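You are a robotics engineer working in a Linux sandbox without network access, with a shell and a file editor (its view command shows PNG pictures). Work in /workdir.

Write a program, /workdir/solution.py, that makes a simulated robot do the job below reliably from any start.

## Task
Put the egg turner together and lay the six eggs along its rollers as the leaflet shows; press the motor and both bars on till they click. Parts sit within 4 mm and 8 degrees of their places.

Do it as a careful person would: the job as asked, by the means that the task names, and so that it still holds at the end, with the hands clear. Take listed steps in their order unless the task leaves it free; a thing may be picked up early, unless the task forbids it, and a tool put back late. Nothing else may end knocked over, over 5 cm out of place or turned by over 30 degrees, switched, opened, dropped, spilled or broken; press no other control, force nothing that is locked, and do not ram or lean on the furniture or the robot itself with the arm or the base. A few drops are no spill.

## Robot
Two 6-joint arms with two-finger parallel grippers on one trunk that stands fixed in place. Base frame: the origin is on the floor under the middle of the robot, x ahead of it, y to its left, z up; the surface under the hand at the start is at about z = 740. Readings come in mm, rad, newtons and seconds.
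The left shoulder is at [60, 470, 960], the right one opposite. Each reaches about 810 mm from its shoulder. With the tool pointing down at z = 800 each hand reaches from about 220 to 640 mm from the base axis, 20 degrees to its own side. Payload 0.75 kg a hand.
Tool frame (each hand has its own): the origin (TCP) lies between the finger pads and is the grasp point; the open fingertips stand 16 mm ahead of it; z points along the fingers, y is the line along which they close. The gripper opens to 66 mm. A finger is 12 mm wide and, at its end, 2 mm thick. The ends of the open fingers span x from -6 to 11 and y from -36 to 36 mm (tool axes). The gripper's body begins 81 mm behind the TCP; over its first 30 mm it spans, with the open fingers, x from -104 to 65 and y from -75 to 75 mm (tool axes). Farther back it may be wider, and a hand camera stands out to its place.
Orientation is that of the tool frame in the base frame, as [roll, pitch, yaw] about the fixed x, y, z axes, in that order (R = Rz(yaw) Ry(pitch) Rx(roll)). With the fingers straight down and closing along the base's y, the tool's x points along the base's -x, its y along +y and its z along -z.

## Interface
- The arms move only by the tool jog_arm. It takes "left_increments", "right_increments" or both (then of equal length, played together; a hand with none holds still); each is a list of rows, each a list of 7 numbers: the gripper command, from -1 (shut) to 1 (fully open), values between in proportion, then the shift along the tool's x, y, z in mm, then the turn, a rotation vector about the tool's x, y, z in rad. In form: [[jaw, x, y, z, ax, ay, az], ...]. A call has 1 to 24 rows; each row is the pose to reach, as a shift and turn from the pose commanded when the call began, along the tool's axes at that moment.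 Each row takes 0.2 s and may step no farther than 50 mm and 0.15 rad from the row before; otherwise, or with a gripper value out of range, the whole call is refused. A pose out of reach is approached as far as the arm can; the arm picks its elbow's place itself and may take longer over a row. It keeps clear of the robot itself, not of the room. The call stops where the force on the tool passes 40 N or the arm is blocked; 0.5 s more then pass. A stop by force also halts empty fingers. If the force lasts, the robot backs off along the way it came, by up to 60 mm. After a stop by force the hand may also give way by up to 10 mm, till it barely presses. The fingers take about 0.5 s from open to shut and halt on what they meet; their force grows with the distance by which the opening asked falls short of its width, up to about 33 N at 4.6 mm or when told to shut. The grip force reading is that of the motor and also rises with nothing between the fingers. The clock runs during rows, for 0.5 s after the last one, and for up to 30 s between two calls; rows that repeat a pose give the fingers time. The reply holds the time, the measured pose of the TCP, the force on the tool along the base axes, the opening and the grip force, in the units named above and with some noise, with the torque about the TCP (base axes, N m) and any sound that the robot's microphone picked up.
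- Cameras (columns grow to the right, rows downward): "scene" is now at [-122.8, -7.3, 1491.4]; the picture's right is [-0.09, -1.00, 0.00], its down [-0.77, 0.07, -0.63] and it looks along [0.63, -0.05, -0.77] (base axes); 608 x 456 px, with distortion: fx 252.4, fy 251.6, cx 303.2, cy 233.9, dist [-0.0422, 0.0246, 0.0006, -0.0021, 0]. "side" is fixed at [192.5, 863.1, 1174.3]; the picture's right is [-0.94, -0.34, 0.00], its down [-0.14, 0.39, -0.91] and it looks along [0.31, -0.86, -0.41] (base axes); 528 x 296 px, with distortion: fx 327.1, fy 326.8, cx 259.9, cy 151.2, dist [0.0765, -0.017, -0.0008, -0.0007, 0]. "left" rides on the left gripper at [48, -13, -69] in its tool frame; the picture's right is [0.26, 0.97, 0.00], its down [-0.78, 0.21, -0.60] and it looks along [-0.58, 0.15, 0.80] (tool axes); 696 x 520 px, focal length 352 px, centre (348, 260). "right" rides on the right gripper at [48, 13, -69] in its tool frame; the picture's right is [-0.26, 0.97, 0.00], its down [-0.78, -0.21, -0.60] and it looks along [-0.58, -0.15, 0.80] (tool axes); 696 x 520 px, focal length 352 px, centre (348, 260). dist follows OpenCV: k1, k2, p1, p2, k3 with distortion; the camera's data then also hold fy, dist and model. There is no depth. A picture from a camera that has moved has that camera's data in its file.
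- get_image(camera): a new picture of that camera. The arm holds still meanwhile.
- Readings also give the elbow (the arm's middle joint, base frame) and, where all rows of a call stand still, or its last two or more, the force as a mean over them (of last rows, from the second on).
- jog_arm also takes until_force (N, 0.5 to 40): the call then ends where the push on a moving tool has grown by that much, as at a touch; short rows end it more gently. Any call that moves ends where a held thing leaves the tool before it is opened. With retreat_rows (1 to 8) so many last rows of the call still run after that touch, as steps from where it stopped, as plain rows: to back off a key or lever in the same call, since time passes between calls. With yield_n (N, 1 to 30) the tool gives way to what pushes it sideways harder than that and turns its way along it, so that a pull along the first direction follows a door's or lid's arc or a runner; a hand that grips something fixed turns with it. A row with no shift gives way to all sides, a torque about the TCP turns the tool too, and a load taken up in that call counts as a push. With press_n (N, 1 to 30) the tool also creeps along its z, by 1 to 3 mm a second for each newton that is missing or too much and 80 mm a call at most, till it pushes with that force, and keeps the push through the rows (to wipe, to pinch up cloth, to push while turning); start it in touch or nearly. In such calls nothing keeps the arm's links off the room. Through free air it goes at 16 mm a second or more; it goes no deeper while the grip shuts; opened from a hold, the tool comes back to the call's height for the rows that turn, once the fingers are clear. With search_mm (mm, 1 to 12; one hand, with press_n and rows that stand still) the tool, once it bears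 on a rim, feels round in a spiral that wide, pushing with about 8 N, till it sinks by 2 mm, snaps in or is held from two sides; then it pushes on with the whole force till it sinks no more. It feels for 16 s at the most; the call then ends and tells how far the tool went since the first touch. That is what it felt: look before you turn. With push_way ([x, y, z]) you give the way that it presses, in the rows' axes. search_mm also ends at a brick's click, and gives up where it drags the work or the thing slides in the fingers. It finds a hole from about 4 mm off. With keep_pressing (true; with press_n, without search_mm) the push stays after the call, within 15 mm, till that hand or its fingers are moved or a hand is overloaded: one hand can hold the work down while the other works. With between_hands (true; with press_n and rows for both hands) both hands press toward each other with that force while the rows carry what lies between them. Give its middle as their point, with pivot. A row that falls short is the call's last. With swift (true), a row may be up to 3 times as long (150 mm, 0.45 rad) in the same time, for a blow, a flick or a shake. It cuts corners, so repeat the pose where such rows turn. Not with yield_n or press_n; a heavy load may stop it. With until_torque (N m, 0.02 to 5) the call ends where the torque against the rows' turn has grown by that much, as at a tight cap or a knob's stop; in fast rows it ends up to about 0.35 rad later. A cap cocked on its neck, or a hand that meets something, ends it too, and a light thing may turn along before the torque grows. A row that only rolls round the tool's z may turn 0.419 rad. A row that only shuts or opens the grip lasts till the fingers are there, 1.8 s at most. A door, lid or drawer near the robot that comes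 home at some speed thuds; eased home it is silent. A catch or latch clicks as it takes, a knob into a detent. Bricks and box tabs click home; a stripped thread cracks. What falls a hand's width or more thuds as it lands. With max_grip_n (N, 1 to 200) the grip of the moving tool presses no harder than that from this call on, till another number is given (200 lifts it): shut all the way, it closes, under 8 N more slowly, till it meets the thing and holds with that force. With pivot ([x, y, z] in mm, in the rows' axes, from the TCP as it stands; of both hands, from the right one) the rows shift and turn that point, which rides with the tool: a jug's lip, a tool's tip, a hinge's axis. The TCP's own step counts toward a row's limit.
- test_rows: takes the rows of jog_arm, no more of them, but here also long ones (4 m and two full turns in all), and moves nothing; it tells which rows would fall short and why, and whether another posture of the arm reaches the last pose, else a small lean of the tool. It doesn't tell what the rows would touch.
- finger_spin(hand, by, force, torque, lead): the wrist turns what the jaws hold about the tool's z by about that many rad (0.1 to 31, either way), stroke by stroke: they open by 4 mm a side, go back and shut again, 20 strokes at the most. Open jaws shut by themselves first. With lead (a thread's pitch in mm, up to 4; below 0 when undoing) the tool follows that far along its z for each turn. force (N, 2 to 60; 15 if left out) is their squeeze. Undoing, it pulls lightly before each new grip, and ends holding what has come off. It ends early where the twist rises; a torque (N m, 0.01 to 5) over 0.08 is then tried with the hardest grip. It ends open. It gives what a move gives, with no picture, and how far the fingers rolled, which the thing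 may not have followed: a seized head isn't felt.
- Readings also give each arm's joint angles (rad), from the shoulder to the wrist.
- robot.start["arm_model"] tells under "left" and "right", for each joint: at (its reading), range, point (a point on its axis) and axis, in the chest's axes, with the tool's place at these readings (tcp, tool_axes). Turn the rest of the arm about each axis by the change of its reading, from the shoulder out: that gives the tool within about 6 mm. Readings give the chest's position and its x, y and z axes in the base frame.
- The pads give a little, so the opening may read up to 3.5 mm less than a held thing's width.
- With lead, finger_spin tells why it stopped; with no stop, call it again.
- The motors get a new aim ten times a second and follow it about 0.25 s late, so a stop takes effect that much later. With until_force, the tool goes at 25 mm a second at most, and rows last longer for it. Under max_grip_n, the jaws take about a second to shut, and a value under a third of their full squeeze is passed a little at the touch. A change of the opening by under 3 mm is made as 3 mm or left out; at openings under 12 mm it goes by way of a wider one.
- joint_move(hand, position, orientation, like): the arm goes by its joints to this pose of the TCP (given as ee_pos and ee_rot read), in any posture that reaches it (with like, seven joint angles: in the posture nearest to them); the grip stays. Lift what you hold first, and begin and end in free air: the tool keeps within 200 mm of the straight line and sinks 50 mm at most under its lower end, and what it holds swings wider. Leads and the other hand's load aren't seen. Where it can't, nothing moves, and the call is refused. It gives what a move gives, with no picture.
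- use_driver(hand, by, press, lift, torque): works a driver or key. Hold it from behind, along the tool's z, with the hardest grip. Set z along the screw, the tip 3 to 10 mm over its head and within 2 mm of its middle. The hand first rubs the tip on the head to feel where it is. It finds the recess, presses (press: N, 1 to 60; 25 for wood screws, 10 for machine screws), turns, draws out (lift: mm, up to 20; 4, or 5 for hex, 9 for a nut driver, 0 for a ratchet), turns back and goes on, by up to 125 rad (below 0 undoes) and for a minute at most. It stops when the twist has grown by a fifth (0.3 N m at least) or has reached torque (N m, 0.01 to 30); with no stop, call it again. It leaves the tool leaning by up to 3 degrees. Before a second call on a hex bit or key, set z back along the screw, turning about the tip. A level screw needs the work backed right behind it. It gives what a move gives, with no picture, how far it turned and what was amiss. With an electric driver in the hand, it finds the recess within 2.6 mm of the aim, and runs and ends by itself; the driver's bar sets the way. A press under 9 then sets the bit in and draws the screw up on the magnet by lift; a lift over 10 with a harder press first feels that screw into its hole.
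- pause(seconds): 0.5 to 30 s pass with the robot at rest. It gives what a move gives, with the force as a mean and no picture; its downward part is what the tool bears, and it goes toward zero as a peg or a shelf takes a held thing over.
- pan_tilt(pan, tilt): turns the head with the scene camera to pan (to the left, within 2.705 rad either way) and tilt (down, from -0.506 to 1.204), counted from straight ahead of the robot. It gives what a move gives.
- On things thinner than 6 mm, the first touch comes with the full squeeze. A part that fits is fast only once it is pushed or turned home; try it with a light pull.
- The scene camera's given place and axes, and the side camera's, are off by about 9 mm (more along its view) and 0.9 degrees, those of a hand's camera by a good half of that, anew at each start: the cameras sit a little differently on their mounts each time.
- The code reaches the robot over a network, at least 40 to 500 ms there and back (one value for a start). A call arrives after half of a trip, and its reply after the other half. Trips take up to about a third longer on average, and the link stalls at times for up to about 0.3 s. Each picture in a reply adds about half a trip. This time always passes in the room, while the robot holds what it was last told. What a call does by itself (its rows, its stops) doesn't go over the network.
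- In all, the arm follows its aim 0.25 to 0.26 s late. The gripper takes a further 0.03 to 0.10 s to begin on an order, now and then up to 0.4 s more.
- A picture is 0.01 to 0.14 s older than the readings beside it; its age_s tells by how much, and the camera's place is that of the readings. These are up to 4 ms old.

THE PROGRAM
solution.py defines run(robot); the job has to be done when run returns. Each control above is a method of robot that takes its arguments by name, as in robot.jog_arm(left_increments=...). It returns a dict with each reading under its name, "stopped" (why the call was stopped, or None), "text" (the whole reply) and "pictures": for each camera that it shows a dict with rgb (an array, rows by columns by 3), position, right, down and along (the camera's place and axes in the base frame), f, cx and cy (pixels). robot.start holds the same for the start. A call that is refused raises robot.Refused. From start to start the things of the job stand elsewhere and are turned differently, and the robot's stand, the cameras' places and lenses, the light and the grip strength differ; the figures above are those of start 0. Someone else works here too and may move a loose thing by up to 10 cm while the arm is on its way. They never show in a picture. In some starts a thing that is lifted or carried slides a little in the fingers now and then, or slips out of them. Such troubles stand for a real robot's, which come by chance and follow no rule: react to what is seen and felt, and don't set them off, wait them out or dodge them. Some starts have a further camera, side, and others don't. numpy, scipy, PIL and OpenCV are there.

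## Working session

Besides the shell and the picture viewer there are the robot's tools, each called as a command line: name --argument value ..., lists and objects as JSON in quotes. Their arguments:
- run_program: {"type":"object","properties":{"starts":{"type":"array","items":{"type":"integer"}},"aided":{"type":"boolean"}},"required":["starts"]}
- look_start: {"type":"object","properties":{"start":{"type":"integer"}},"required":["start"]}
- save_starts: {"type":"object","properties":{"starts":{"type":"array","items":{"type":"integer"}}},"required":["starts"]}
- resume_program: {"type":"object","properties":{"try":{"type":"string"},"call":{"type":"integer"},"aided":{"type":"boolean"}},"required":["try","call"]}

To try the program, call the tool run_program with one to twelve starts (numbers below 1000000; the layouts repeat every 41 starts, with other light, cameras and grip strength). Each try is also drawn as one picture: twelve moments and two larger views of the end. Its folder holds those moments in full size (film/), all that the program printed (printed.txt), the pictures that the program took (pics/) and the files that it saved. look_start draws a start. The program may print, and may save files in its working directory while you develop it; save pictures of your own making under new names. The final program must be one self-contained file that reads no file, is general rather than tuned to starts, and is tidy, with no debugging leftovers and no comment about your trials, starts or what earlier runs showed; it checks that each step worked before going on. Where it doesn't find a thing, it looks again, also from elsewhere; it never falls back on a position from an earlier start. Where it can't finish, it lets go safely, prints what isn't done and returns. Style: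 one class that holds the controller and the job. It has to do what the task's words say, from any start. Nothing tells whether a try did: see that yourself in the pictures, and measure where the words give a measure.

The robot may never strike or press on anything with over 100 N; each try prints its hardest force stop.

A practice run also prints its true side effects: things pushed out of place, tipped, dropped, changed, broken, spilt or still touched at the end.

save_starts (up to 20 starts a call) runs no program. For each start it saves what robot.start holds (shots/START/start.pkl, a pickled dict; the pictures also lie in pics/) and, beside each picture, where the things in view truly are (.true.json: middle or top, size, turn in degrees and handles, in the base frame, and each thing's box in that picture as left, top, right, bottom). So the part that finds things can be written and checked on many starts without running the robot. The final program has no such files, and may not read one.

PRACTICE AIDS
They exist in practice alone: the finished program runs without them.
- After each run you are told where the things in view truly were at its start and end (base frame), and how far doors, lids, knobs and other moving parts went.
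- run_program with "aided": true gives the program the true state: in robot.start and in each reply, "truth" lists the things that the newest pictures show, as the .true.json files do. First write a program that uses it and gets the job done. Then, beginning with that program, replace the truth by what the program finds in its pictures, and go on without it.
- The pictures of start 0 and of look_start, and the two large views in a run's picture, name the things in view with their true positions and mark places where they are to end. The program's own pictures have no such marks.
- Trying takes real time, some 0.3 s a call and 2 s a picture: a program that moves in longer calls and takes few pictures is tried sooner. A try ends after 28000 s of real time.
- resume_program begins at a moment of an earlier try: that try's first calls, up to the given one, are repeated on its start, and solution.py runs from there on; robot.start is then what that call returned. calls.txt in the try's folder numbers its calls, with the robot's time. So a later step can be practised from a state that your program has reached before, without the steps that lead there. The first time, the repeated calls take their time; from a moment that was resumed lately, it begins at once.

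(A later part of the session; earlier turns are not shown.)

run_program --starts '[40,562,607,615,660,711]'

```text
start 40: the program ran to its end; ended at 2164 s after 991 calls; force stops 0; side effects: none; picture: runs/042_start40/film.png
truly, at the start (base frame, mm): egg roller middle [587.0, 335.0, 758.0], turned -48.0 degrees; egg roller middle [443.0, 199.0, 768.0], turned -90.0 degrees; egg roller middle [443.0, 151.0, 768.0], turned -90.0 degrees; egg roller middle [443.0, 103.0, 768.0], turned -90.0 degrees; idler gear middle [446.0, 251.0, 761.0], turned -149.0 degrees; idler gear middle [639.0, 27.0, 753.0], turned 168.0 degrees; idler gear middle [320.0, 277.0, 752.0], turned -47.0 degrees; dial thermometer middle [714.0, -508.0, 758.0], turned -108.0 degrees; pullet egg middle [330.0, -537.0, 760.0], turned 154.0 degrees; pullet egg middle [372.0, -293.0, 759.0], turned 157.0 degrees; pullet egg middle [493.0, -526.0, 760.0], turned 56.0 degrees; pullet egg middle [659.0, -303.0, 760.0], turned 24.0 degrees; pullet egg middle [725.0, -422.0, 760.0], turned -24.0 degrees; pullet egg middle [522.0, -303.0, 767.0], turned -96.0 degrees; turner motor middle [316.0, -314.0, 761.0], turned 149.0 degrees; wide gear bar middle [288.0, -127.0, 747.0], turned -88.0 degrees
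truly, at the end (base frame, mm): egg roller middle [447.0, -1.0, 768.0], turned -90.0 degrees; egg roller middle [447.0, -58.0, 768.0], turned -90.0 degrees; egg roller middle [447.0, -170.0, 768.0], turned -90.0 degrees; egg roller middle [449.0, -113.0, 768.0], turned -90.0 degrees; idler gear middle [525.0, -30.0, 768.0], turned -90.0 degrees; idler gear middle [524.0, -142.0, 768.0], turned 90.0 degrees; idler gear middle [523.0, -86.0, 768.0], turned -90.0 degrees; dial thermometer middle [561.0, -26.0, 769.0], turned -121.0 degrees; pullet egg middle [473.0, -142.0, 786.0], turned -90.0 degrees; pullet egg middle [472.0, -30.0, 786.0], turned 90.0 degrees; pullet egg middle [470.0, -86.0, 787.0], turned -90.0 degrees; pullet egg middle [408.0, -86.0, 787.0], turned -90.0 degrees; pullet egg middle [406.0, -142.0, 786.0], turned -90.0 degrees; pullet egg middle [407.0, -30.0, 786.0], turned -90.0 degrees; turner motor middle [546.0, -198.0, 769.0], turned -90.0 degrees; wide gear bar middle [524.0, -100.0, 792.0], turned 90.0 degrees
Trouble: the roller slipped out of the fingers
Trouble: the roller slipped out of the fingers
Done.

start 562: the program ran to its end; ended at 1633 s after 752 calls; force stops 0; side effects: none; picture: runs/042_start562/film.png
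truly, at the start (base frame, mm): egg roller middle [471.0, 403.0, 758.0], turned 75.0 degrees; egg roller middle [443.0, 298.0, 768.0], turned -90.0 degrees; egg roller middle [443.0, 251.0, 768.0], turned -90.0 degrees; egg roller middle [443.0, 202.0, 768.0], turned -90.0 degrees; idler gear middle [630.0, 379.0, 753.0], turned 154.0 degrees; idler gear middle [627.0, 313.0, 753.0], turned 15.0 degrees; idler gear middle [332.0, 310.0, 753.0], turned -115.0 degrees; dial thermometer middle [314.0, -194.0, 758.0], turned -6.0 degrees; pullet egg middle [443.0, -269.0, 767.0], turned 68.0 degrees; pullet egg middle [629.0, -241.0, 760.0], turned -66.0 degrees; pullet egg middle [383.0, -437.0, 760.0], turned -75.0 degrees; pullet egg middle [634.0, -18.0, 760.0], turned 16.0 degrees; pullet egg middle [467.0, -401.0, 760.0], turned -7.0 degrees; pullet egg middle [648.0, -430.0, 760.0], turned 133.0 degrees; turner motor middle [390.0, -178.0, 761.0], turned 123.0 degrees; wide gear bar middle [307.0, 18.0, 747.0], turned -85.0 degrees
truly, at the end (base frame, mm): egg roller middle [449.0, -14.0, 768.0], turned -90.0 degrees; egg roller middle [449.0, 42.0, 768.0], turned -90.0 degrees; egg roller middle [448.0, 98.0, 768.0], turned -90.0 degrees; egg roller middle [449.0, -71.0, 768.0], turned -90.0 degrees; idler gear middle [524.0, -42.0, 768.0], turned 90.0 degrees; idler gear middle [523.0, 13.0, 768.0], turned -90.0 degrees; idler gear middle [525.0, 70.0, 768.0], turned 90.0 degrees; dial thermometer middle [561.0, 74.0, 769.0], turned 60.0 degrees; pullet egg middle [473.0, 70.0, 786.0], turned -90.0 degrees; pullet egg middle [472.0, 14.0, 786.0], turned -90.0 degrees; pullet egg middle [472.0, -42.0, 786.0], turned -90.0 degrees; pullet egg middle [408.0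, 14.0, 786.0], turned -90.0 degrees; pullet egg middle [407.0, 70.0, 786.0], turned -90.0 degrees; pullet egg middle [408.0, -42.0, 786.0], turned -90.0 degrees; turner motor middle [547.0, -98.0, 769.0], turned -90.0 degrees; wide gear bar middle [524.0, 0.0, 792.0], turned -90.0 degrees
Done.

start 607: the program ran to its end; ended at 1903 s after 880 calls; force stops 0; side effects: none; picture: runs/042_start607/film.png
truly, at the start (base frame, mm): egg roller middle [393.0, 397.0, 768.0], turned -90.0 degrees; egg roller middle [393.0, 348.0, 768.0], turned -90.0 degrees; egg roller middle [393.0, 301.0, 768.0], turned -90.0 degrees; egg roller middle [393.0, 252.0, 768.0], turned -90.0 degrees; idler gear middle [358.0, 449.0, 752.0], turned -180.0 degrees; idler gear middle [527.0, 453.0, 753.0], turned 57.0 degrees; idler gear middle [583.0, 190.0, 753.0], turned -136.0 degrees; dial thermometer middle [289.0, -364.0, 758.0], turned -102.0 degrees; pullet egg middle [490.0, -384.0, 760.0], turned 18.0 degrees; pullet egg middle [636.0, -296.0, 760.0], turned -142.0 degrees; pullet egg middle [356.0, -259.0, 760.0], turned 44.0 degrees; pullet egg middle [577.0, 24.0, 760.0], turned -154.0 degrees; pullet egg middle [310.0, -169.0, 760.0], turned 144.0 degrees; pullet egg middle [367.0, -395.0, 760.0], turned 157.0 degrees; turner motor middle [580.0, -119.0, 761.0], turned 149.0 degrees; wide gear bar middle [250.0, 24.0, 747.0], turned 83.0 degrees
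truly, at the end (base frame, mm): egg roller middle [398.0, 148.0, 768.0], turned -90.0 degrees; egg roller middle [398.0, -20.0, 768.0], turned -90.0 degrees; egg roller middle [398.0, 36.0, 768.0], turned -90.0 degrees; egg roller middle [399.0, 92.0, 768.0], turned -90.0 degrees; idler gear middle [474.0, 120.0, 768.0], turned 90.0 degrees; idler gear middle [474.0, 8.0, 768.0], turned -90.0 degrees; idler gear middle [473.0, 64.0, 768.0], turned 90.0 degrees; dial thermometer middle [511.0, 124.0, 769.0], turned -34.0 degrees; pullet egg middle [422.0, 8.0, 786.0], turned -90.0 degrees; pullet egg middle [357.0, 8.0, 786.0], turned -91.0 degrees; pullet egg middle [357.0, 64.0, 786.0], turned -90.0 degrees; pullet egg middle [356.0, 120.0, 786.0], turned -90.0 degrees; pullet egg middle [423.0, 121.0, 786.0], turned -90.0 degrees; pullet egg middle [421.0, 64.0, 786.0], turned -90.0 degrees; turner motor middle [497.0, -48.0, 769.0], turned -90.0 degrees; wide gear bar middle [474.0, 50.0, 792.0], turned 90.0 degrees
Done.

start 615: the program ran to its end; ended at 3313 s after 1549 calls; force stops 0; side effects: none; picture: runs/042_start615/film.png
truly, at the start (base frame, mm): egg roller middle [443.0, 347.0, 768.0], turned -90.0 degrees; egg roller middle [443.0, 299.0, 768.0], turned -90.0 degrees; egg roller middle [443.0, 251.0, 768.0], turned -90.0 degrees; egg roller middle [443.0, 203.0, 768.0], turned -90.0 degrees; idler gear middle [647.0, 330.0, 753.0], turned 36.0 degrees; idler gear middle [549.0, 427.0, 753.0], turned 37.0 degrees; idler gear middle [603.0, 415.0, 753.0], turned -67.0 degrees; dial thermometer middle [387.0, -300.0, 758.0], turned 163.0 degrees; pullet egg middle [469.0, -204.0, 768.0], turned -90.0 degrees;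 pullet egg middle [634.0, -286.0, 760.0], turned 170.0 degrees; pullet egg middle [527.0, -336.0, 767.0], turned 108.0 degrees; pullet egg middle [689.0, -367.0, 760.0], turned 3.0 degrees; pullet egg middle [670.0, -171.0, 759.0], turned 152.0 degrees; pullet egg middle [533.0, -462.0, 760.0], turned -1.0 degrees; turner motor middle [337.0, -447.0, 761.0], turned 148.0 degrees; wide gear bar middle [306.0, 0.0, 747.0], turned -92.0 degrees
truly, at the end (base frame, mm): egg roller middle [449.0, 98.0, 768.0], turned -90.0 degrees; egg roller middle [450.0, 42.0, 768.0], turned 90.0 degrees; egg roller middle [450.0, -14.0, 768.0], turned 90.0 degrees; egg roller middle [449.0, -71.0, 768.0], turned -90.0 degrees; idler gear middle [524.0, 69.0, 768.0], turned -90.0 degrees; idler gear middle [525.0, -42.0, 768.0], turned 90.0 degrees; idler gear middle [524.0, 14.0, 768.0], turned -90.0 degrees; dial thermometer middle [561.0, 74.0, 769.0], turned -89.0 degrees; pullet egg middle [405.0, 70.0, 786.0], turned -90.0 degrees; pullet egg middle [476.0, -42.0, 786.0], turned -90.0 degrees; pullet egg middle [473.0, 14.0, 786.0], turned -90.0 degrees; pullet egg middle [406.0, 14.0, 786.0], turned -90.0 degrees; pullet egg middle [410.0, -42.0, 786.0], turned -90.0 degrees; pullet egg middle [471.0, 70.0, 786.0], turned -90.0 degrees; turner motor middle [547.0, -98.0, 769.0], turned -90.0 degrees; wide gear bar middle [524.0, 0.0, 792.0], turned -90.0 degrees
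Trouble: the idler gear is not where it was
Trouble: the egg does not go into its place
Trouble: the egg does not go into its place
Trouble: the egg does not go into its place
Trouble: the fingers met something beside the egg
Trouble: the fingers met something beside the egg
Trouble: the fingers met something beside the egg
Done.

start 660: the program ran to its end; ended at 1890 s after 819 calls; force stops 0; side effects: none; picture: runs/042_start660/film.png
truly, at the start (base frame, mm): egg roller middle [444.0, 371.0, 758.0], turned 5.0 degrees; egg roller middle [443.0, 198.0, 768.0], turned -90.0 degrees; egg roller middle [443.0, 151.0, 768.0], turned -90.0 degrees; egg roller middle [443.0, 102.0, 768.0], turned -90.0 degrees; idler gear middle [624.0, -19.0, 753.0], turned 44.0 degrees; idler gear middle [583.0, 316.0, 753.0], turned -180.0 degrees; idler gear middle [647.0, 141.0, 753.0], turned 17.0 degrees; dial thermometer middle [293.0, -450.0, 758.0], turned 57.0 degrees; pullet egg middle [316.0, -357.0, 760.0], turned 28.0 degrees; pullet egg middle [636.0, -192.0, 760.0], turned 76.0 degrees; pullet egg middle [475.0, -550.0, 760.0], turned -81.0 degrees; pullet egg middle [769.0, -382.0, 760.0], turned -14.0 degrees; pullet egg middle [546.0, -370.0, 768.0], turned -90.0 degrees; pullet egg middle [635.0, -272.0, 760.0], turned 148.0 degrees; turner motor middle [410.0, -279.0, 762.0], turned 85.0 degrees; wide gear bar middle [288.0, -103.0, 747.0], turned -89.0 degrees
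truly, at the end (base frame, mm): egg roller middle [450.0, -114.0, 768.0], turned -90.0 degrees; egg roller middle [449.0, -2.0, 768.0], turned -90.0 degrees; egg roller middle [449.0, -58.0, 768.0], turned -90.0 degrees; egg roller middle [448.0, -171.0, 768.0], turned -90.0 degrees; idler gear middle [524.0, -86.0, 768.0], turned -90.0 degrees; idler gear middle [525.0, -30.0, 768.0], turned 89.0 degrees; idler gear middle [524.0, -142.0, 768.0], turned 90.0 degrees; dial thermometer middle [561.0, -26.0, 769.0], turned -123.0 degrees; pullet egg middle [473.0, -30.0, 786.0], turned -90.0 degrees; pullet egg middle [405.0, -86.0, 786.0], turned -90.0 degrees; pullet egg middle [408.0, -30.0, 786.0], turned -90.0 degrees; pullet egg middle [406.0, -142.0, 787.0], turned -90.0 degrees; pullet egg middle [473.0, -86.0, 786.0], turned -90.0 degrees; pullet egg middle [472.0, -142.0, 786.0], turned -90.0 degrees; turner motor middle [547.0, -198.0, 769.0], turned -90.0 degrees; wide gear bar middle [524.0, -100.0, 792.0], turned 90.0 degrees
Done.

start 711: the program ran to its end; ended at 1635 s after 750 calls; force stops 0; side effects: none; picture: runs/042_start711/film.png
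truly, at the start (base frame, mm): egg roller middle [424.0, 483.0, 758.0], turned 136.0 degrees; egg roller middle [443.0, 298.0, 768.0], turned -90.0 degrees; egg roller middle [443.0, 251.0, 768.0], turned -90.0 degrees; egg roller middle [443.0, 202.0, 768.0], turned -90.0 degrees; idler gear middle [646.0, 241.0, 753.0], turned -164.0 degrees; idler gear middle [572.0, 379.0, 753.0], turned 85.0 degrees; idler gear middle [652.0, 366.0, 753.0], turned -126.0 degrees; dial thermometer middle [371.0, -403.0, 758.0], turned 14.0 degrees; pullet egg middle [662.0, -324.0, 759.0], turned 112.0 degrees; pullet egg middle [383.0, -449.0, 759.0], turned 87.0 degrees; pullet egg middle [485.0, -450.0, 760.0], turned 146.0 degrees; pullet egg middle [646.0, -95.0, 760.0], turned 35.0 degrees; pullet egg middle [645.0, -211.0, 760.0], turned 164.0 degrees; pullet egg middle [696.0, -379.0, 760.0], turned 17.0 degrees; turner motor middle [304.0, -185.0, 761.0], turned -46.0 degrees; wide gear bar middle [300.0, 8.0, 747.0], turned -97.0 degrees
truly, at the end (base frame, mm): egg roller middle [449.0, -14.0, 768.0], turned 90.0 degrees; egg roller middle [449.0, 42.0, 768.0], turned -90.0 degrees; egg roller middle [448.0, 98.0, 768.0], turned -90.0 degrees; egg roller middle [449.0, -71.0, 768.0], turned -90.0 degrees; idler gear middle [524.0, 14.0, 768.0], turned 90.0 degrees; idler gear middle [524.0, -42.0, 768.0], turned -91.0 degrees; idler gear middle [525.0, 70.0, 768.0], turned 90.0 degrees; dial thermometer middle [561.0, 74.0, 769.0], turned -124.0 degrees; pullet egg middle [407.0, 14.0, 786.0], turned -90.0 degrees; pullet egg middle [473.0, 70.0, 786.0], turned -90.0 degrees; pullet egg middle [407.0, 70.0, 786.0], turned -90.0 degrees; pullet egg middle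 [409.0, -42.0, 786.0], turned -91.0 degrees; pullet egg middle [473.0, -42.0, 786.0], turned -90.0 degrees; pullet egg middle [473.0, 14.0, 786.0], turned -90.0 degrees; turner motor middle [547.0, -98.0, 769.0], turned -90.0 degrees; wide gear bar middle [524.0, 0.0, 792.0], turned -90.0 degrees
Done.
```

View /workdir/runs/042_start615/film.png

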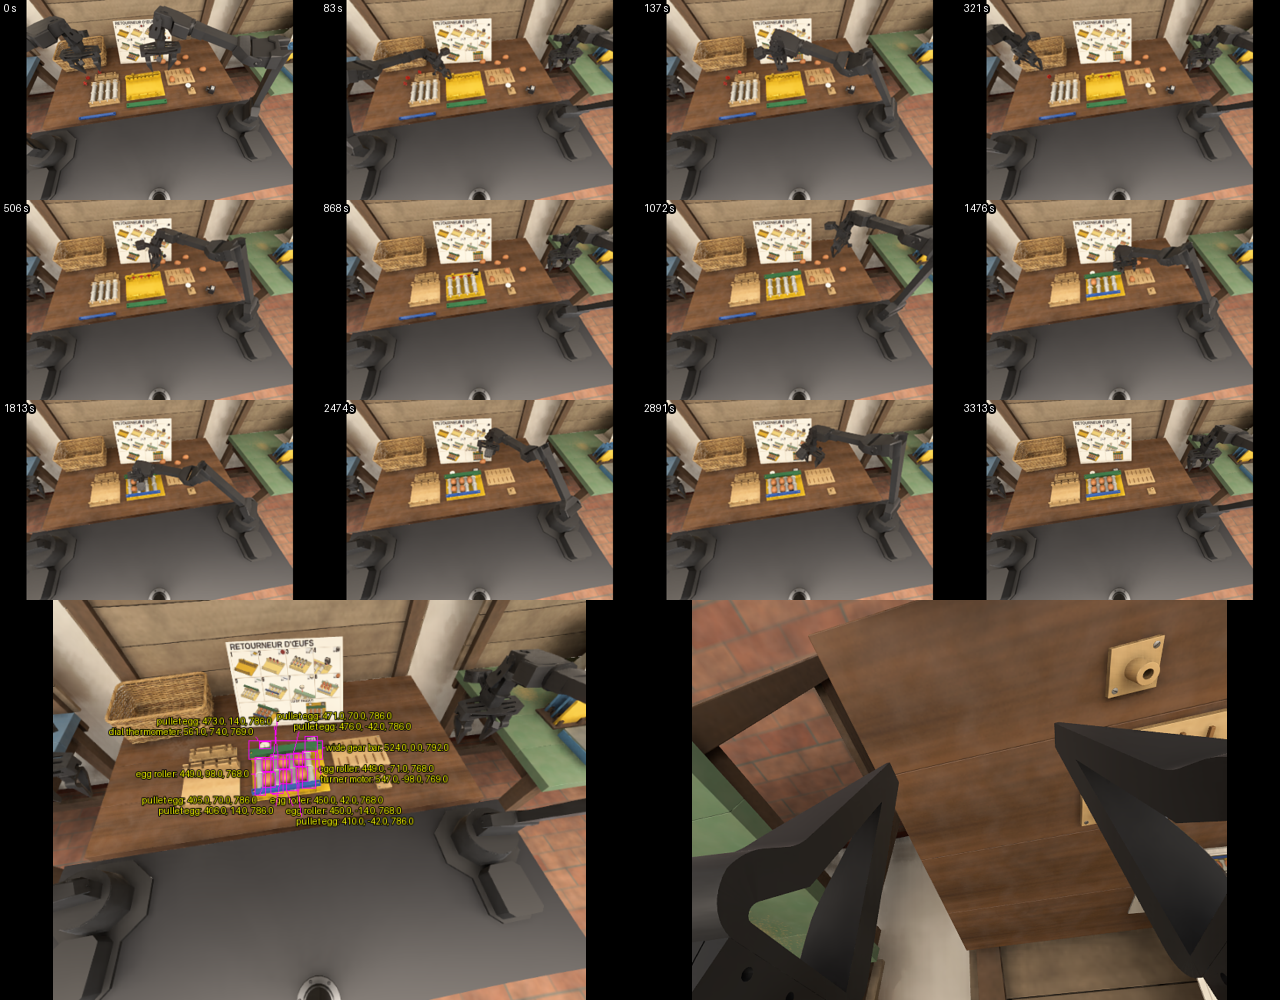

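```bash
cd /workdir && ls runs/042_start615 runs/042_start615/film && ls runs/042_start615/pics | wc -l && cat runs/042_start615/printed.txt && head -5 runs/042_start615/calls.txt; cat rv.py
```

```text
runs/042_start615:
calls.txt
film
film.png
pics
printed.txt
solution.py

runs/042_start615/film:
00_0s.png
01_83s.png
02_137s.png
03_321s.png
04_506s.png
05_868s.png
06_1072s.png
07_1476s.png
08_1813s.png
09_2474s.png
10_2891s.png
11_3313s.png
592
Trouble: the idler gear is not where it was
Trouble: the egg does not go into its place
Trouble: the egg does not go into its place
Trouble: the egg does not go into its place
Trouble: the fingers met something beside the egg
Trouble: the fingers met something beside the egg
Trouble: the fingers met something beside the egg
Done.
1 0.8 s joint_move
2 1.7 s joint_move
3 5.8 s jog_arm
4 9.4 s jog_arm
5 14.4 s jog_arm
from dv import *
from ld import show,gam
import sys
ALL={k.name:k for k in (*KINDS,FRAME_KIND,HOLDERS_KIND)}
def load(run):
    D=pickle.load(open(f'runs/{run}/data.pkl','rb'));D['run']=run;return D
def view(D,n):
    d=D['views'][n]
    if 'v' not in d:
        d['v']=Record(rgb=cv2.imdecode(d['rgb'],1) if 'rgb' in d else cv2.imread(f"runs/{D['run']}/views/{n}.png"),camera=d['camera'],blocked=blind_spots(d['mount'],d['opening']),arm=d['hand'],hand=d['hand'],n=n,table=d.get('table',BROWN))
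    return d['v']
def fitim(D,k,s=None,crop=400,at=None):
    f=D['fits'][k];v=view(D,f['views'][-1]);own=ALL[f['kind']];at=f['at'] if at is None else at
    size=np.linalg.norm(own.model.corners-own.middle,axis=1).max()*2.4*352/np.linalg.norm(v.camera[:3,3]-at[:3,3])
    s=s or float(np.clip(crop/size,crop/520,3))
    return label(draw(v,[(own.model,at)],s,.7,crop,[(ALL[n].model,p) for n,p in f['others']]),'F%d V%d %.2f'%(k,f['views'][-1],f['score']))
if __name__=='__main__':
    D=load(sys.argv[1]);ims=[]
    for a in sys.argv[2:]:
        if a[0]=='V': ims.append(label(gam(view(D,int(a[1:])).rgb),a))
        else: ims.append(fitim(D,int(a[1:])))
    show(ims,'a',2 if any(a[0]=='V' for a in sys.argv[2:]) else 4)
```

```bash
cd /workdir && ls runs/042_start615/pics | grep png | tail -130 | tr '\n' ' '; echo; grep -n "get_image" runs/042_start615/calls.txt | tail -130 | awk '{printf "%s:%s ", $1,$2}'
```

```text
214_right.png 216_right.png 218_right.png 220_right.png 228_left.png 230_left.png 241_left.png 243_left.png 249_left.png 254_left.png 261_right.png 268_left.png 270_left.png 281_left.png 283_left.png 291_left.png 297_left.png 299_left.png 310_left.png 312_left.png 318_left.png 325_left.png 327_left.png 338_left.png 341_left.png 348_left.png 354_left.png 356_left.png 367_left.png 370_left.png 378_left.png 381_left.png 388_right.png 393_right.png 395_right.png 405_right.png 409_right.png 419_right.png 427_right.png 436_left.png 442_right.png 451_left.png 454_left.png 460_right.png 468_left.png 470_left.png 473_left.png 478_left.png 485_left.png 487_left.png 494_left.png 503_left.png 513_right.png 528_left.png 535_right.png 540_left.png 543_left.png 545_left.png 550_left.png 556_left.png 558_left.png 568_left.png 574_left.png 586_left.png 593_right.png 597_right.png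 599_right.png 609_right.png 611_right.png 621_right.png 631_left.png 634_left.png 644_left.png 646_left.png 657_left.png 665_left.png 669_left.png 675_right.png 680_right.png 683_right.png 687_right.png 698_right.png 700_right.png 709_right.png 715_right.png 719_right.png 725_right.png 736_right.png 738_right.png 746_right.png 752_right.png 756_right.png 760_right.png 771_right.png 773_right.png 781_right.png 787_right.png 796_right.png 798_right.png 807_right.png 817_right.png 824_right.png 826_right.png 833_right.png 842_right.png 844_right.png 851_right.png 854_right.png 857_right.png 861_right.png 872_right.png 874_right.png 887_right.png 893_right.png 901_right.png 903_right.png 916_right.png 924_right.png 932_right.png 934_right.png 942_right.png 951_right.png 953_right.png 960_right.png 963_right.png 966_right.png 969_right.png 980_right.png 982_right.png 991_right.png 
809:809:1752.2 811:811:1753.9 824:824:1772.6 830:830:1781.7 838:838:1793.1 840:840:1795.7 852:852:1813.2 860:860:1824.2 868:868:1836.1 870:870:1838.7 878:878:1849.8 887:887:1873.0 889:889:1874.8 896:896:1885.8 899:899:1890.9 902:902:1898.6 905:905:1906.1 915:915:1931.3 917:917:1933.0 926:926:1946.3 936:936:1979.4 938:938:1985.4 941:941:1992.8 949:949:2005.9 951:951:2008.1 959:959:2019.3 968:968:2048.9 970:970:2054.6 972:972:2060.4 984:984:2089.7 986:986:2091.5 998:998:2108.2 1004:1004:2117.3 1013:1013:2129.8 1015:1015:2132.3 1021:1021:2141.1 1028:1028:2151.0 1035:1035:2161.5 1037:1037:2163.9 1045:1045:2174.9 1055:1055:2199.0 1057:1057:2200.9 1065:1065:2214.3 1068:1068:2219.5 1072:1072:2230.8 1075:1075:2240.5 1085:1085:2265.3 1087:1087:2267.1 1095:1095:2278.2 1103:1103:2288.8 1111:1111:2300.2 1113:1113:2302.8 1121:1121:2314.9 1128:1128:2335.5 1131:1131:2342.6 1134:1134:2349.7 1144:1144:2370.1 1146:1146:2371.9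 1153:1153:2382.8 1158:1158:2396.0 1160:1160:2401.7 1165:1165:2414.0 1169:1169:2426.6 1173:1173:2439.1 1186:1186:2468.9 1188:1188:2473.9 1190:1190:2477.9 1205:1205:2510.3 1209:1209:2523.0 1213:1213:2535.8 1228:1228:2563.5 1232:1232:2576.6 1236:1236:2589.1 1252:1252:2626.7 1254:1254:2628.7 1264:1264:2642.9 1272:1272:2667.8 1278:1278:2688.5 1286:1286:2717.6 1288:1288:2722.9 1290:1290:2728.6 1298:1298:2741.1 1300:1300:2743.0 1306:1306:2751.8 1310:1310:2759.0 1312:1312:2764.3 1314:1314:2770.2 1322:1322:2784.3 1325:1325:2787.7 1332:1332:2797.6 1336:1336:2804.6 1340:1340:2818.2 1345:1345:2832.6 1352:1352:2846.1 1354:1354:2848.2 1367:1367:2867.0 1377:1377:2896.8 1380:1380:2903.6 1383:1383:2912.0 1395:1395:2934.3 1397:1397:2936.5 1404:1404:2948.0 1410:1410:2969.5 1416:1416:2990.3 1424:1424:3018.8 1427:1427:3026.2 1430:1430:3034.1 1439:1439:3047.4 1441:1441:3049.6 1448:1448:3059.8 1453:1453:3073.8 1456:1456:3080.5 1464:1464:3106.4 1467:1467:3113.5 1470:1470:3120.8 1478:1478:3134.3 1480:1480:3136.5 1488:1488:3148.7 1495:1495:3172.0 1501:1501:3192.8 1504:1504:3200.6 1506:1506:3206.1 1509:1509:3212.9 1517:1517:3226.2 1519:1519:3229.0 1526:1526:3240.2 1535:1535:3269.3 1538:1538:3276.1 1541:1541:3281.6 1547:1547:3302.3 
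```

```bash
cd /workdir && sed -n 1,330p src/m_arm.py
```

```text
# ---------------------------------------------------------------- controller and job

def leaning(tilt, toward, heading):
    """Tool axes: fingers down with the camera's side toward heading, then tilted toward an azimuth."""
    return spin(np.array([np.sin(toward), -np.cos(toward), 0]) * tilt) @ spin(Z * heading) @ np.diag([1.0, -1, -1])


ATTITUDES = np.array([pose(axes=leaning(*np.radians(angles))) for angles in product(
    range(0, 46, 9), range(0, 360, 30), range(0, 360, 15)) if angles[0] or not angles[1]])
CLEAR_HEIGHT = TABLE + 125
MOST_STEPS, MOST_TROUBLES = 150, 6
STIFFNESS = np.array([300e3, 250e3, 250e3, 80e3, 80e3, 80e3])  # N mm a rad


def blind_spots(mount, opening):
    return rimmed(silhouette(fingers(round(opening)), inverse(mount), grow=4))


def sighting(view, target, found):
    """Where a camera saw the frame (target 0) or the racks (1), and how much that tells."""
    spread = np.linalg.inv(found.information) + np.diag([0.35] * 3 + [0.0015] * 3) ** 2
    return Record(arm=view.arm, read=view.read, target=target, at=inverse(view.camera) @ found.at,
                  weight=np.linalg.cholesky(np.linalg.inv(spread)).T)


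class EggTurner:
    def __init__(self, robot):
        self.robot = robot
        self.arms = [Record(hand=hand, side=np.sign(SHOULDER[hand][1]), zero=np.zeros(6), base=np.zeros(3), mount=MOUNT[hand],
                            deck=DECK, table=BROWN, sense=np.zeros(6), learned=np.zeros((2, 6)), jaw=1.0, held=None,
                            command=None, astray=True) for hand in SHOULDER]
        self.frame, self.things, self.tall = None, [], np.zeros(CELLS.shape[:2], np.float32)
        self.sounds, self.doubts, self.overviews, self.lost = "", [], 0, False
        self.take_readings(robot.start)

    # ------------------------------------------------------------ moving

    def take_readings(self, reply):
        for arm in self.arms:
            axes = Rotation.from_euler("xyz", reply[f"{arm.hand}_ee_rot"]).as_matrix()
            arm.read = backward(arm.hand, pose(reply[f"{arm.hand}_ee_pos"], axes))
            arm.opening = reply[f"{arm.hand}_grip_width"]
            arm.force = np.array(reply.get(f"{arm.hand}_mean force", reply[f"{arm.hand}_ft_force"]))

    @staticmethod
    def tool(arm):
        return pose_for(arm, arm.read)

    def take_command(self, arm):
        """Make the commanded pose a known one by a short joint move in free air."""
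        joints = arm.read - np.eye(6)[1] * 0.04
        at = forward(arm.hand, joints)
        self.take_readings(self.robot.joint_move(
            hand=arm.hand, position=at[:3, 3].tolist(), orientation=Rotation.from_matrix(at[:3, :3]).as_euler("xyz").tolist(),
            like=np.insert(joints, 2, 0).tolist()))
        arm.command, arm.astray, arm.learned = joints, False, np.zeros((2, 6))

    def play(self, arm, commands, **options):
        """Send joint commands as rows of tool poses. Returns whether they all ran."""
        rows = []
        for start, end in zip([arm.command, *commands], commands):
            end = np.clip(end, LOWEST, HIGHEST)
            start = rows[-1] if rows else start
            step = jacobian(arm.hand, (start + end) / 2) @ (end - start)
            count = int(max(np.linalg.norm(step[:3]) / 44, np.linalg.norm(step[3:]) / 0.135, np.abs(end - start).max() / 0.2))
            rows += list(np.linspace(start, end, count + 2)[1:])
        for batch in np.array_split(rows, (len(rows) + 23) // 24):
            back = inverse(forward(arm.hand, arm.command))
            steps = [back @ forward(arm.hand, joints) for joints in batch]
            increments = [[arm.jaw, *step[:3, 3].tolist(), *turn_of(step).tolist()] for step in steps]
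            reply = self.robot.jog_arm(**{f"{arm.hand}_increments": increments}, **options)
            self.take_readings(reply)
            self.sounds += reply["text"].lower()
            arm.command = batch[-1]
            if reply["stopped"] or "robot's body" in reply["text"]:
                arm.command, arm.astray = arm.read - lag(arm.hand, arm.read, np.ones(6)), True
                return False
        return True

    def follow(self, arm, path, touch=False):
        """Follow joint angles, allowing for sag and friction, and learn from where the arm comes to rest."""
        last, commands = arm.read, []

        def command_for(joints):
            share = (arm.sense + 1) / 2
            return joints - lag(arm.hand, joints, arm.sense) - share * arm.learned[1] - (1 - share) * arm.learned[0]

        arm.sense = arm.sense * [0, 1, 0, 0, 0, 0]
        sense = np.clip(arm.sense + (path[min(2, len(path) - 1)] - last) / SOFTNESS, -1, 1)
        if abs(sense[1] - arm.sense[1]) > 1:
            arm.sense = sense * [0, 1, 0, 0, 0, 0]
            commands.append(command_for(last))
        for joints in path:
            arm.sense = np.clip(arm.sense + (joints - last) / SOFTNESS, -1, 1)
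            commands.append(command_for(joints))
            last = joints
        if not self.play(arm, commands + commands[-1:]):
            self.check_grip(arm)
            raise Trouble(f"the {arm.hand} arm was stopped")
        if not (touch or arm.astray):
            if np.linalg.norm((self.tool(arm) - pose_for(arm, last))[:3, 3]) > 13:
                arm.astray = True
                raise Trouble(f"the {arm.hand} hand met something on its way")
            miss = np.clip(arm.read - last, -0.012, 0.012) * 0.35
            miss[1] *= abs(arm.sense[1]) > 0.9
            arm.learned = np.clip(arm.learned + miss * np.array([1 - arm.sense, 1 + arm.sense]) / 2, -0.02, 0.02)

    def glide(self, arm, target, speed=12.0, touch=False):
        """Move in a straight line, by at most speed mm a row, and slow down at the end."""
        start = self.tool(arm)
        step = offset(start, target)
        length = max(np.linalg.norm(step[:3]), 150 * np.linalg.norm(step[3:]), 0.01)
        left = [0.0]
        while left[-1] + min(speed, 1.2 + 0.5 * left[-1]) < length:
            left.append(left[-1] + min(speed, 1.2 + 0.5 * left[-1]))
        path = joints_for(arm, np.array([nudged(start, step * (1 - rest / length)) for rest in left[::-1]]))
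        if np.isnan(path).any():
            raise Trouble(f"the {arm.hand} arm cannot reach that far")
        self.follow(arm, path, touch)

    def travel(self, arm, target):
        """Swing through free air to a pose, never sinking below the straight line."""
        start, end = arm.read, joints_for(arm, target)
        count = int(np.abs(end - start) @ [14, 10, 8, 5, 5, 6]) + 3
        shares = np.linspace(0, 1, count + 1)[1:]
        shares = 0.4 * shares + 0.6 * (1 - np.cos(np.pi * shares)) / 2
        path = []
        for share, height in zip(shares, np.interp(shares, (0, 1), (self.tool(arm)[2, 3], target[2, 3]))):
            joints = start + (end - start) * share
            at = pose_for(arm, joints)
            raised = joints_for(arm, shifted(at, Z * max(height - at[2, 3], 0)))
            path.append(joints if np.isnan(raised).any() else raised)
        arm.learned *= 0.8
        self.follow(arm, path)

    def rise(self, arm, height):
        """Come out from under what is tall, and lift to a height."""
        start = self.backed_off(arm, self.tool(arm))
        for stop in (start, self.above(arm, start, height)):
            if stop[2, 3] > self.tool(arm)[2, 3] + 5:
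                self.glide(arm, stop, speed=20)

    def backed_off(self, arm, at):
        """A pose moved up and back till the hand can rise straight from it, past the basket's rim."""
        poses = np.array([shifted(at, (-4 * k, 0, 6 * k)) for k in range(15)])
        return poses[np.argmax(lift(ground_of(self.tall, []), poses, self.bulk(arm), 8) <= 0)]

    def above(self, arm, at, height):
        """A pose raised to a height, and drawn in toward the shoulder where the arm is too short for that."""
        at = shifted(at, Z * max(height - at[2, 3], 0))
        inward = unit((SHOULDER[arm.hand] - at[:3, 3]) * [1, 1, 0])
        for _ in range(60):
            if joints_for(arm, at)[2] > 0.4:
                break
            at = shifted(at, inward * 3)
        return at

    def ground(self, *without):
        return ground_of(self.tall, self.things, *without, *(arm.held.thing for arm in self.arms if arm.held))

    def bulk(self, arm):
        """Points on the gripper and on what it holds, in the tool's axes."""
        finger = np.r_[FINGER_END[::3], FINGER_REST] + Y * arm.opening / 2
        load = [apply(arm.held.at, arm.held.thing.kind.skin)] if arm.held else []
        return np.concatenate([BODY, finger, finger * [1, -1, 1], *load])

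    def swing(self, arm, target, height):
        """Go to a pose at no less than a height on the way, and over the top of all that is known."""
        target = self.above(arm, target, 0)
        end = self.backed_off(arm, target)
        self.rise(arm, 0)
        poses = np.array([pose_for(arm, joints) for joints in np.linspace(arm.read, joints_for(arm, end), 50)])
        height = max(height, (poses[:, 2, 3] + lift(self.ground(), poses, self.bulk(arm), 8, 8, arm.deck + 8)).max())
        self.rise(arm, max(height, CLEAR_HEIGHT * arm.astray))
        if arm.astray:
            self.take_command(arm)
        stops = self.above(arm, end, height), end, target
        self.travel(arm, stops[0])
        for last, stop in zip(stops, stops[1:]):
            if stop[2, 3] < last[2, 3] - 1:
                self.glide(arm, stop, speed=20)

    def go(self, arm, target):
        self.park(self.arms[arm is self.arms[0]])
        self.swing(arm, target, CLEAR_HEIGHT * (np.linalg.norm((target - self.tool(arm))[:2, 3]) > 70))

    def park(self, arm):
        rest = pose((300, arm.side * 500, TABLE + 250), leaning(0, 0, np.pi))
        if np.linalg.norm(self.tool(arm)[:3, 3] - rest[:3, 3]) > 60:
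            self.swing(arm, rest, CLEAR_HEIGHT)

    def line_up(self, arm, target, points, tolerance):
        """Come down toward a pose in short stages, till points on the tool rest close enough to their plumb lines."""
        for attempt in range(10):
            height = (4.5, 3, 1.5, 0)[attempt % 4]
            if attempt and height == 4.5:
                self.glide(arm, shifted(target, Z * 10))
            self.glide(arm, shifted(target, Z * height))
            misses = (apply(self.tool(arm), points) - apply(target, points))[:, :2]
            if np.linalg.norm(misses, axis=1).max() < tolerance * (1 + attempt / 8):
                break

    def lower(self, arm, target):
        """Go straight down to a pose. Returns how far the tool stays above it."""
        self.glide(arm, target, speed=5, touch=True)
        if 0.7 < self.tool(arm)[2, 3] - target[2, 3] < 5:
            self.glide(arm, shifted(target, Z * (target[2, 3] - self.tool(arm)[2, 3])), touch=True)
        return self.tool(arm)[2, 3] - target[2, 3]

    def set_jaws(self, arm, opening, force=200):
        arm.jaw = float(2 * min(opening, FULL_OPENING) / FULL_OPENING - 1)
        if not (self.play(arm, [arm.command], max_grip_n=force) or opening and self.play(arm, [arm.command] * 4)):
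            raise Trouble(f"the {arm.hand} fingers were stopped")

    # ------------------------------------------------------------ looking

    def look(self, arm):
        picture = self.robot.get_image(camera=arm.hand)["pictures"][arm.hand]
        axes = Rotation.from_matrix(np.c_[picture["right"], picture["down"], picture["along"]]).as_matrix()
        arm.read = backward(arm.hand, pose(picture["position"], axes) @ inverse(MOUNT[arm.hand]))
        if arm.held:
            arm.held.thing.at = self.tool(arm) @ arm.held.at
        return Record(rgb=picture["rgb"], camera=self.tool(arm) @ arm.mount, blocked=blind_spots(arm.mount, arm.opening),
                      arm=arm, read=arm.read, table=arm.table)

    def vantage(self, arm, target, away, wish, lowest=CLEAR_HEIGHT):
        """A tool pose near the wished attitude from which the target shows above the fingers."""
        spot = apply(arm.mount, unit(np.array([0, -0.42, 1])) * away)
        tools = ATTITUDES.copy()
        tools[:, :3, 3] = target - ATTITUDES[:, :3, :3] @ spot
        tools[:, 2, 3] = np.maximum(tools[:, 2, 3], lowest)
        cost = strain(arm, tools) + 3 * (3 - np.einsum("nij,ij->n", tools[:, :3, :3], wish))
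        if not np.isfinite(cost.min()):
            nearer = target + 20 * unit((SHOULDER[arm.hand] - target) * [1, 1, 0])
            return self.vantage(arm, nearer, away, wish, lowest)
        return tools[cost.argmin()]

    # ------------------------------------------------------------ calibration

    def calibrate_mount(self, arm, views):
        """Find how the camera sits on the gripper from where it sees the open fingers."""
        model, found = fingers(round(arm.opening)), []
        loose = (5, 5, 6, 0.006, 0.006, 0.006)
        for view in views:
            bare = Record(rgb=view.rgb, camera=MOUNT[arm.hand], table=BROWN, blocked=rimmed(np.zeros_like(view.blocked)))
            starts = [np.eye(4), *(pose(way * 7) for way in (X, -X, Z, -Z))] if not found else [found[-1].at]
            tries = [fit(model, start, [bare], loose, (40, 20, 10), colour="finger", prior=np.eye(4)).at
                     for start in starts] + starts
            best = max((fit(model, at, [bare], loose, (10, 5, 3), prior=np.eye(4)) for at in tries), key=lambda r: r.score)
            if best.score > 0.8:
                found.append(best)
        if found:
            arm.mount = inverse(screw(np.median([offset(np.eye(4), r.at) for r in found], 0))) @ MOUNT[arm.hand]
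        return bool(found)

    @staticmethod
    def find_frame(view, near=None):
        """Fit the frame to a picture from afar, starting at its yellow patch and at an earlier guess."""
        starts, view.table = [] if near is None else [near], table_colour(view)
        for patch in blobs(view, "yellow", 6000)[:1]:
            corners = on_plane(view, cv2.convexHull(patch.astype(np.float32))[:, 0], TABLE + 15)
            starts.append(pose([*(corners.min(0) + corners.max(0))[:2] / 2, TABLE]))
        results = [Record(score=0, at=near)]
        for start in starts:
            rough = fit(FRAME, start, [view], (25, 25, 15, 0.1, 0.1, 0.1), (80, 60, 40, 20, 10), colour="yellow")
            results.append(fit(FRAME, rough.at, [view], (10, 10, 10, 0.05, 0.05, 0.05), (8, 4, 3)))
        return max(results, key=lambda r: r.score)

    def solve_arms(self, sightings):
        """Find the joints' zero errors, the arms' own places and those of frame and racks from all sightings of these."""
        def adopt(values):
            for arm, own in zip(self.arms, values[:18].reshape(2, 9)):
                arm.zero, arm.base = own[:6], own[6:]
            return [pose((x, y, TABLE), spin(Z * yaw)) for x, y, yaw in values[18:].reshape(2, 3)]

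        def misses(values):
            targets, out = adopt(values), [(values - start) / doubt]
            for seen in sightings:
                camera = pose_for(seen.arm, seen.read) @ seen.arm.mount
                out.append(seen.weight @ offset(targets[seen.target], camera @ seen.at))
            return np.concatenate(out)

        start = np.r_[np.zeros(18), np.tile([*self.frame[:2, 3], 0], 2)]
        doubt = np.r_[np.tile([0.05] * 6 + [6, 3, 2.5], 2), np.tile([200, 200, 0.03], 2)]
        guess = np.r_[np.ravel([(*arm.zero, *arm.base) for arm in self.arms]), start[18:]]
        return adopt(least_squares(misses, guess, loss="soft_l1", x_scale="jac").x)

    def calibrate(self):
        """Let each hand look at the frame from several sides, and correct its readings by what it sees."""
        sightings, views = [], []
        for arm in self.arms:
            self.take_command(arm)
        for arm in self.arms[::-1]:
            side, first, known = arm.side, len(views), len(sightings)
            for shift in (0, 150, -150):
                self.go(arm, self.vantage(arm, np.array([470, side * 40 + shift, TABLE]), 340, leaning(0, 0, side * 1.9)))
                views.append(self.look(arm))
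                if self.calibrate_mount(arm, views[first:]):
                    self.correct(views[-1:])
                found = self.find_frame(views[-1], self.frame)
                if found.at is not None:
                    self.frame = self.frame if sightings else pose((*found.at[:2, 3], TABLE))
                    break
            else:
                raise Trouble("the frame is not to be seen")
            stations = ((330, 0, 0, 110), (300, 20, -60, 180), (230, 20, 0, 45), (200, 25, -100, 120),
                        (210, 0, 0, 200), (190, 30, -20, 150), (280, 10, 0, 70), (260, 10, -60, 150))
            for away, tilt, toward, heading in stations:
                wish = leaning(*np.radians([tilt, side * toward, side * heading]))
                self.go(arm, self.vantage(arm, self.frame[:3, 3] + Y * side * (330 - away) / 3, away, wish))
                views.append(self.look(arm))
                found = self.find_frame(views[-1], self.frame)
                if found.score > 0.68:
                    sightings.append(sighting(views[-1], 0, found))
                    self.frame = self.solve_arms(sightings)[0]
                if len(sightings) == known + 5:
                    break
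            if len(sightings) < known + 3 or not self.calibrate_mount(arm, views[first:]):
                raise Trouble(f"the {arm.hand} camera could not be calibrated")
            self.frame = self.solve_arms(sightings)[0]
        return views

    @staticmethod
    def correct(views):
        """Give earlier pictures the camera's place as it is now known."""
        for view in views:
            view.camera = pose_for(view.arm, view.read) @ view.arm.mount
            view.blocked = blind_spots(view.arm.mount, FULL_OPENING)
```

```bash
cd /workdir && cat > pv.py <<'EOF'
import sys,cv2,glob,numpy as np
run=sys.argv[1];cols=int(sys.argv[2]);ims=[]
for n in sys.argv[3:]:
    f=glob.glob(f'runs/{run}/pics/*{n}_*.png');f=[x for x in f if int(x.split('/')[-1].split('_')[0])==int(n)][0]
    im=cv2.imread(f);im=(255*(im/255.)**0.75).astype(np.uint8)
    w=1600//cols;im=cv2.resize(im,(w,w*520//696),interpolation=cv2.INTER_AREA)
    cv2.putText(im,f.split('/')[-1],(5,18),0,.6,(0,255,255),2);ims.append(im)
while len(ims)%cols: ims.append(ims[0]*0)
cv2.imwrite('v/a.png',np.vstack([np.hstack(ims[i:i+cols]) for i in range(0,len(ims),cols)]))
EOF
python pv.py 042_start615 4 $(grep get_image runs/042_start615/calls.txt | awk '$1>=660 && $1<=905 {print $1}' | awk 'NR%3==0')
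```

```text
Traceback (most recent call last):
  File "/workdir/pv.py", line 4, in <module>
    f=glob.glob(f'runs/{run}/pics/*{n}_*.png');f=[x for x in f if int(x.split('/')[-1].split('_')[0])==int(n)][0]
                                                 ~~~~~~~~~~~~~~~~~~~~~~~~~~~~~~~~~~~~~~~~~~~~~~~~~~~~~~~~~~~~~^^^
IndexError: list index out of range
```

View /workdir/v/a.png

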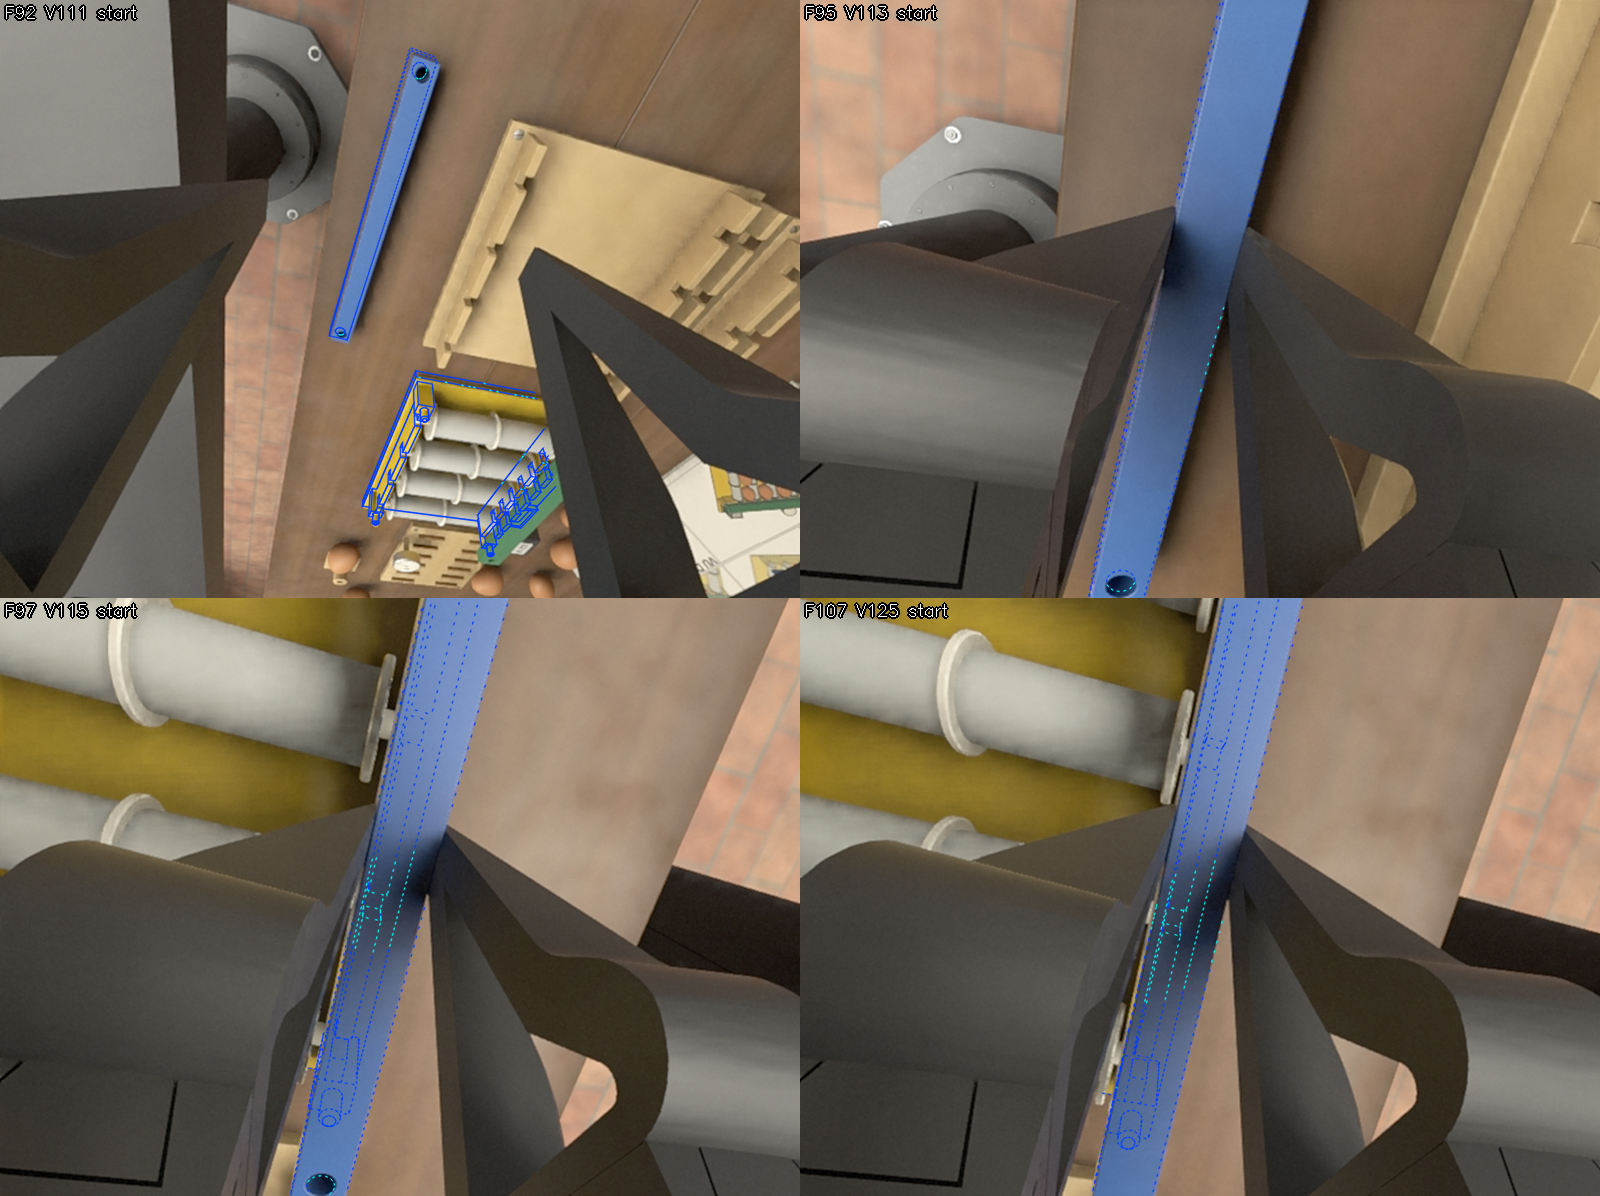

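```bash
cd /workdir && cat > pv.py <<'EOF'
import sys,cv2,glob,numpy as np
run=sys.argv[1];cols=int(sys.argv[2]);ims=[]
fs=sorted([x for x in glob.glob(f'runs/{run}/pics/*.png') if not x.split('/')[-1].startswith('000')],key=lambda x:int(x.split('/')[-1].split('_')[0]))
calls=[l.split()[0] for l in open(f'runs/{run}/calls.txt') if 'get_image' in l]
print(len(fs),len(calls))
idx=[]
for a in sys.argv[3:]:
    idx+=list(range(len(fs)))[slice(*[int(x) if x else None for x in a.split(':')])] if ':' in a else [int(a)]
for n in idx:
    f=fs[n]
    im=cv2.imread(f);im=(255*(im/255.)**0.75).astype(np.uint8)
    w=1600//cols;im=cv2.resize(im,(w,w*520//696),interpolation=cv2.INTER_AREA)
    cv2.putText(im,f'#{n} c{calls[n] if len(fs)==len(calls) else "?"} '+f.split('/')[-1],(5,18),0,.5,(0,255,255),2);ims.append(im)
while len(ims)%cols: ims.append(ims[0]*0)
cv2.imwrite('v/a.png',np.vstack([np.hstack(ims[i:i+cols]) for i in range(0,len(ims),cols)]))
EOF
python pv.py 042_start615 4 150:214:4
```

```text
292 292
```

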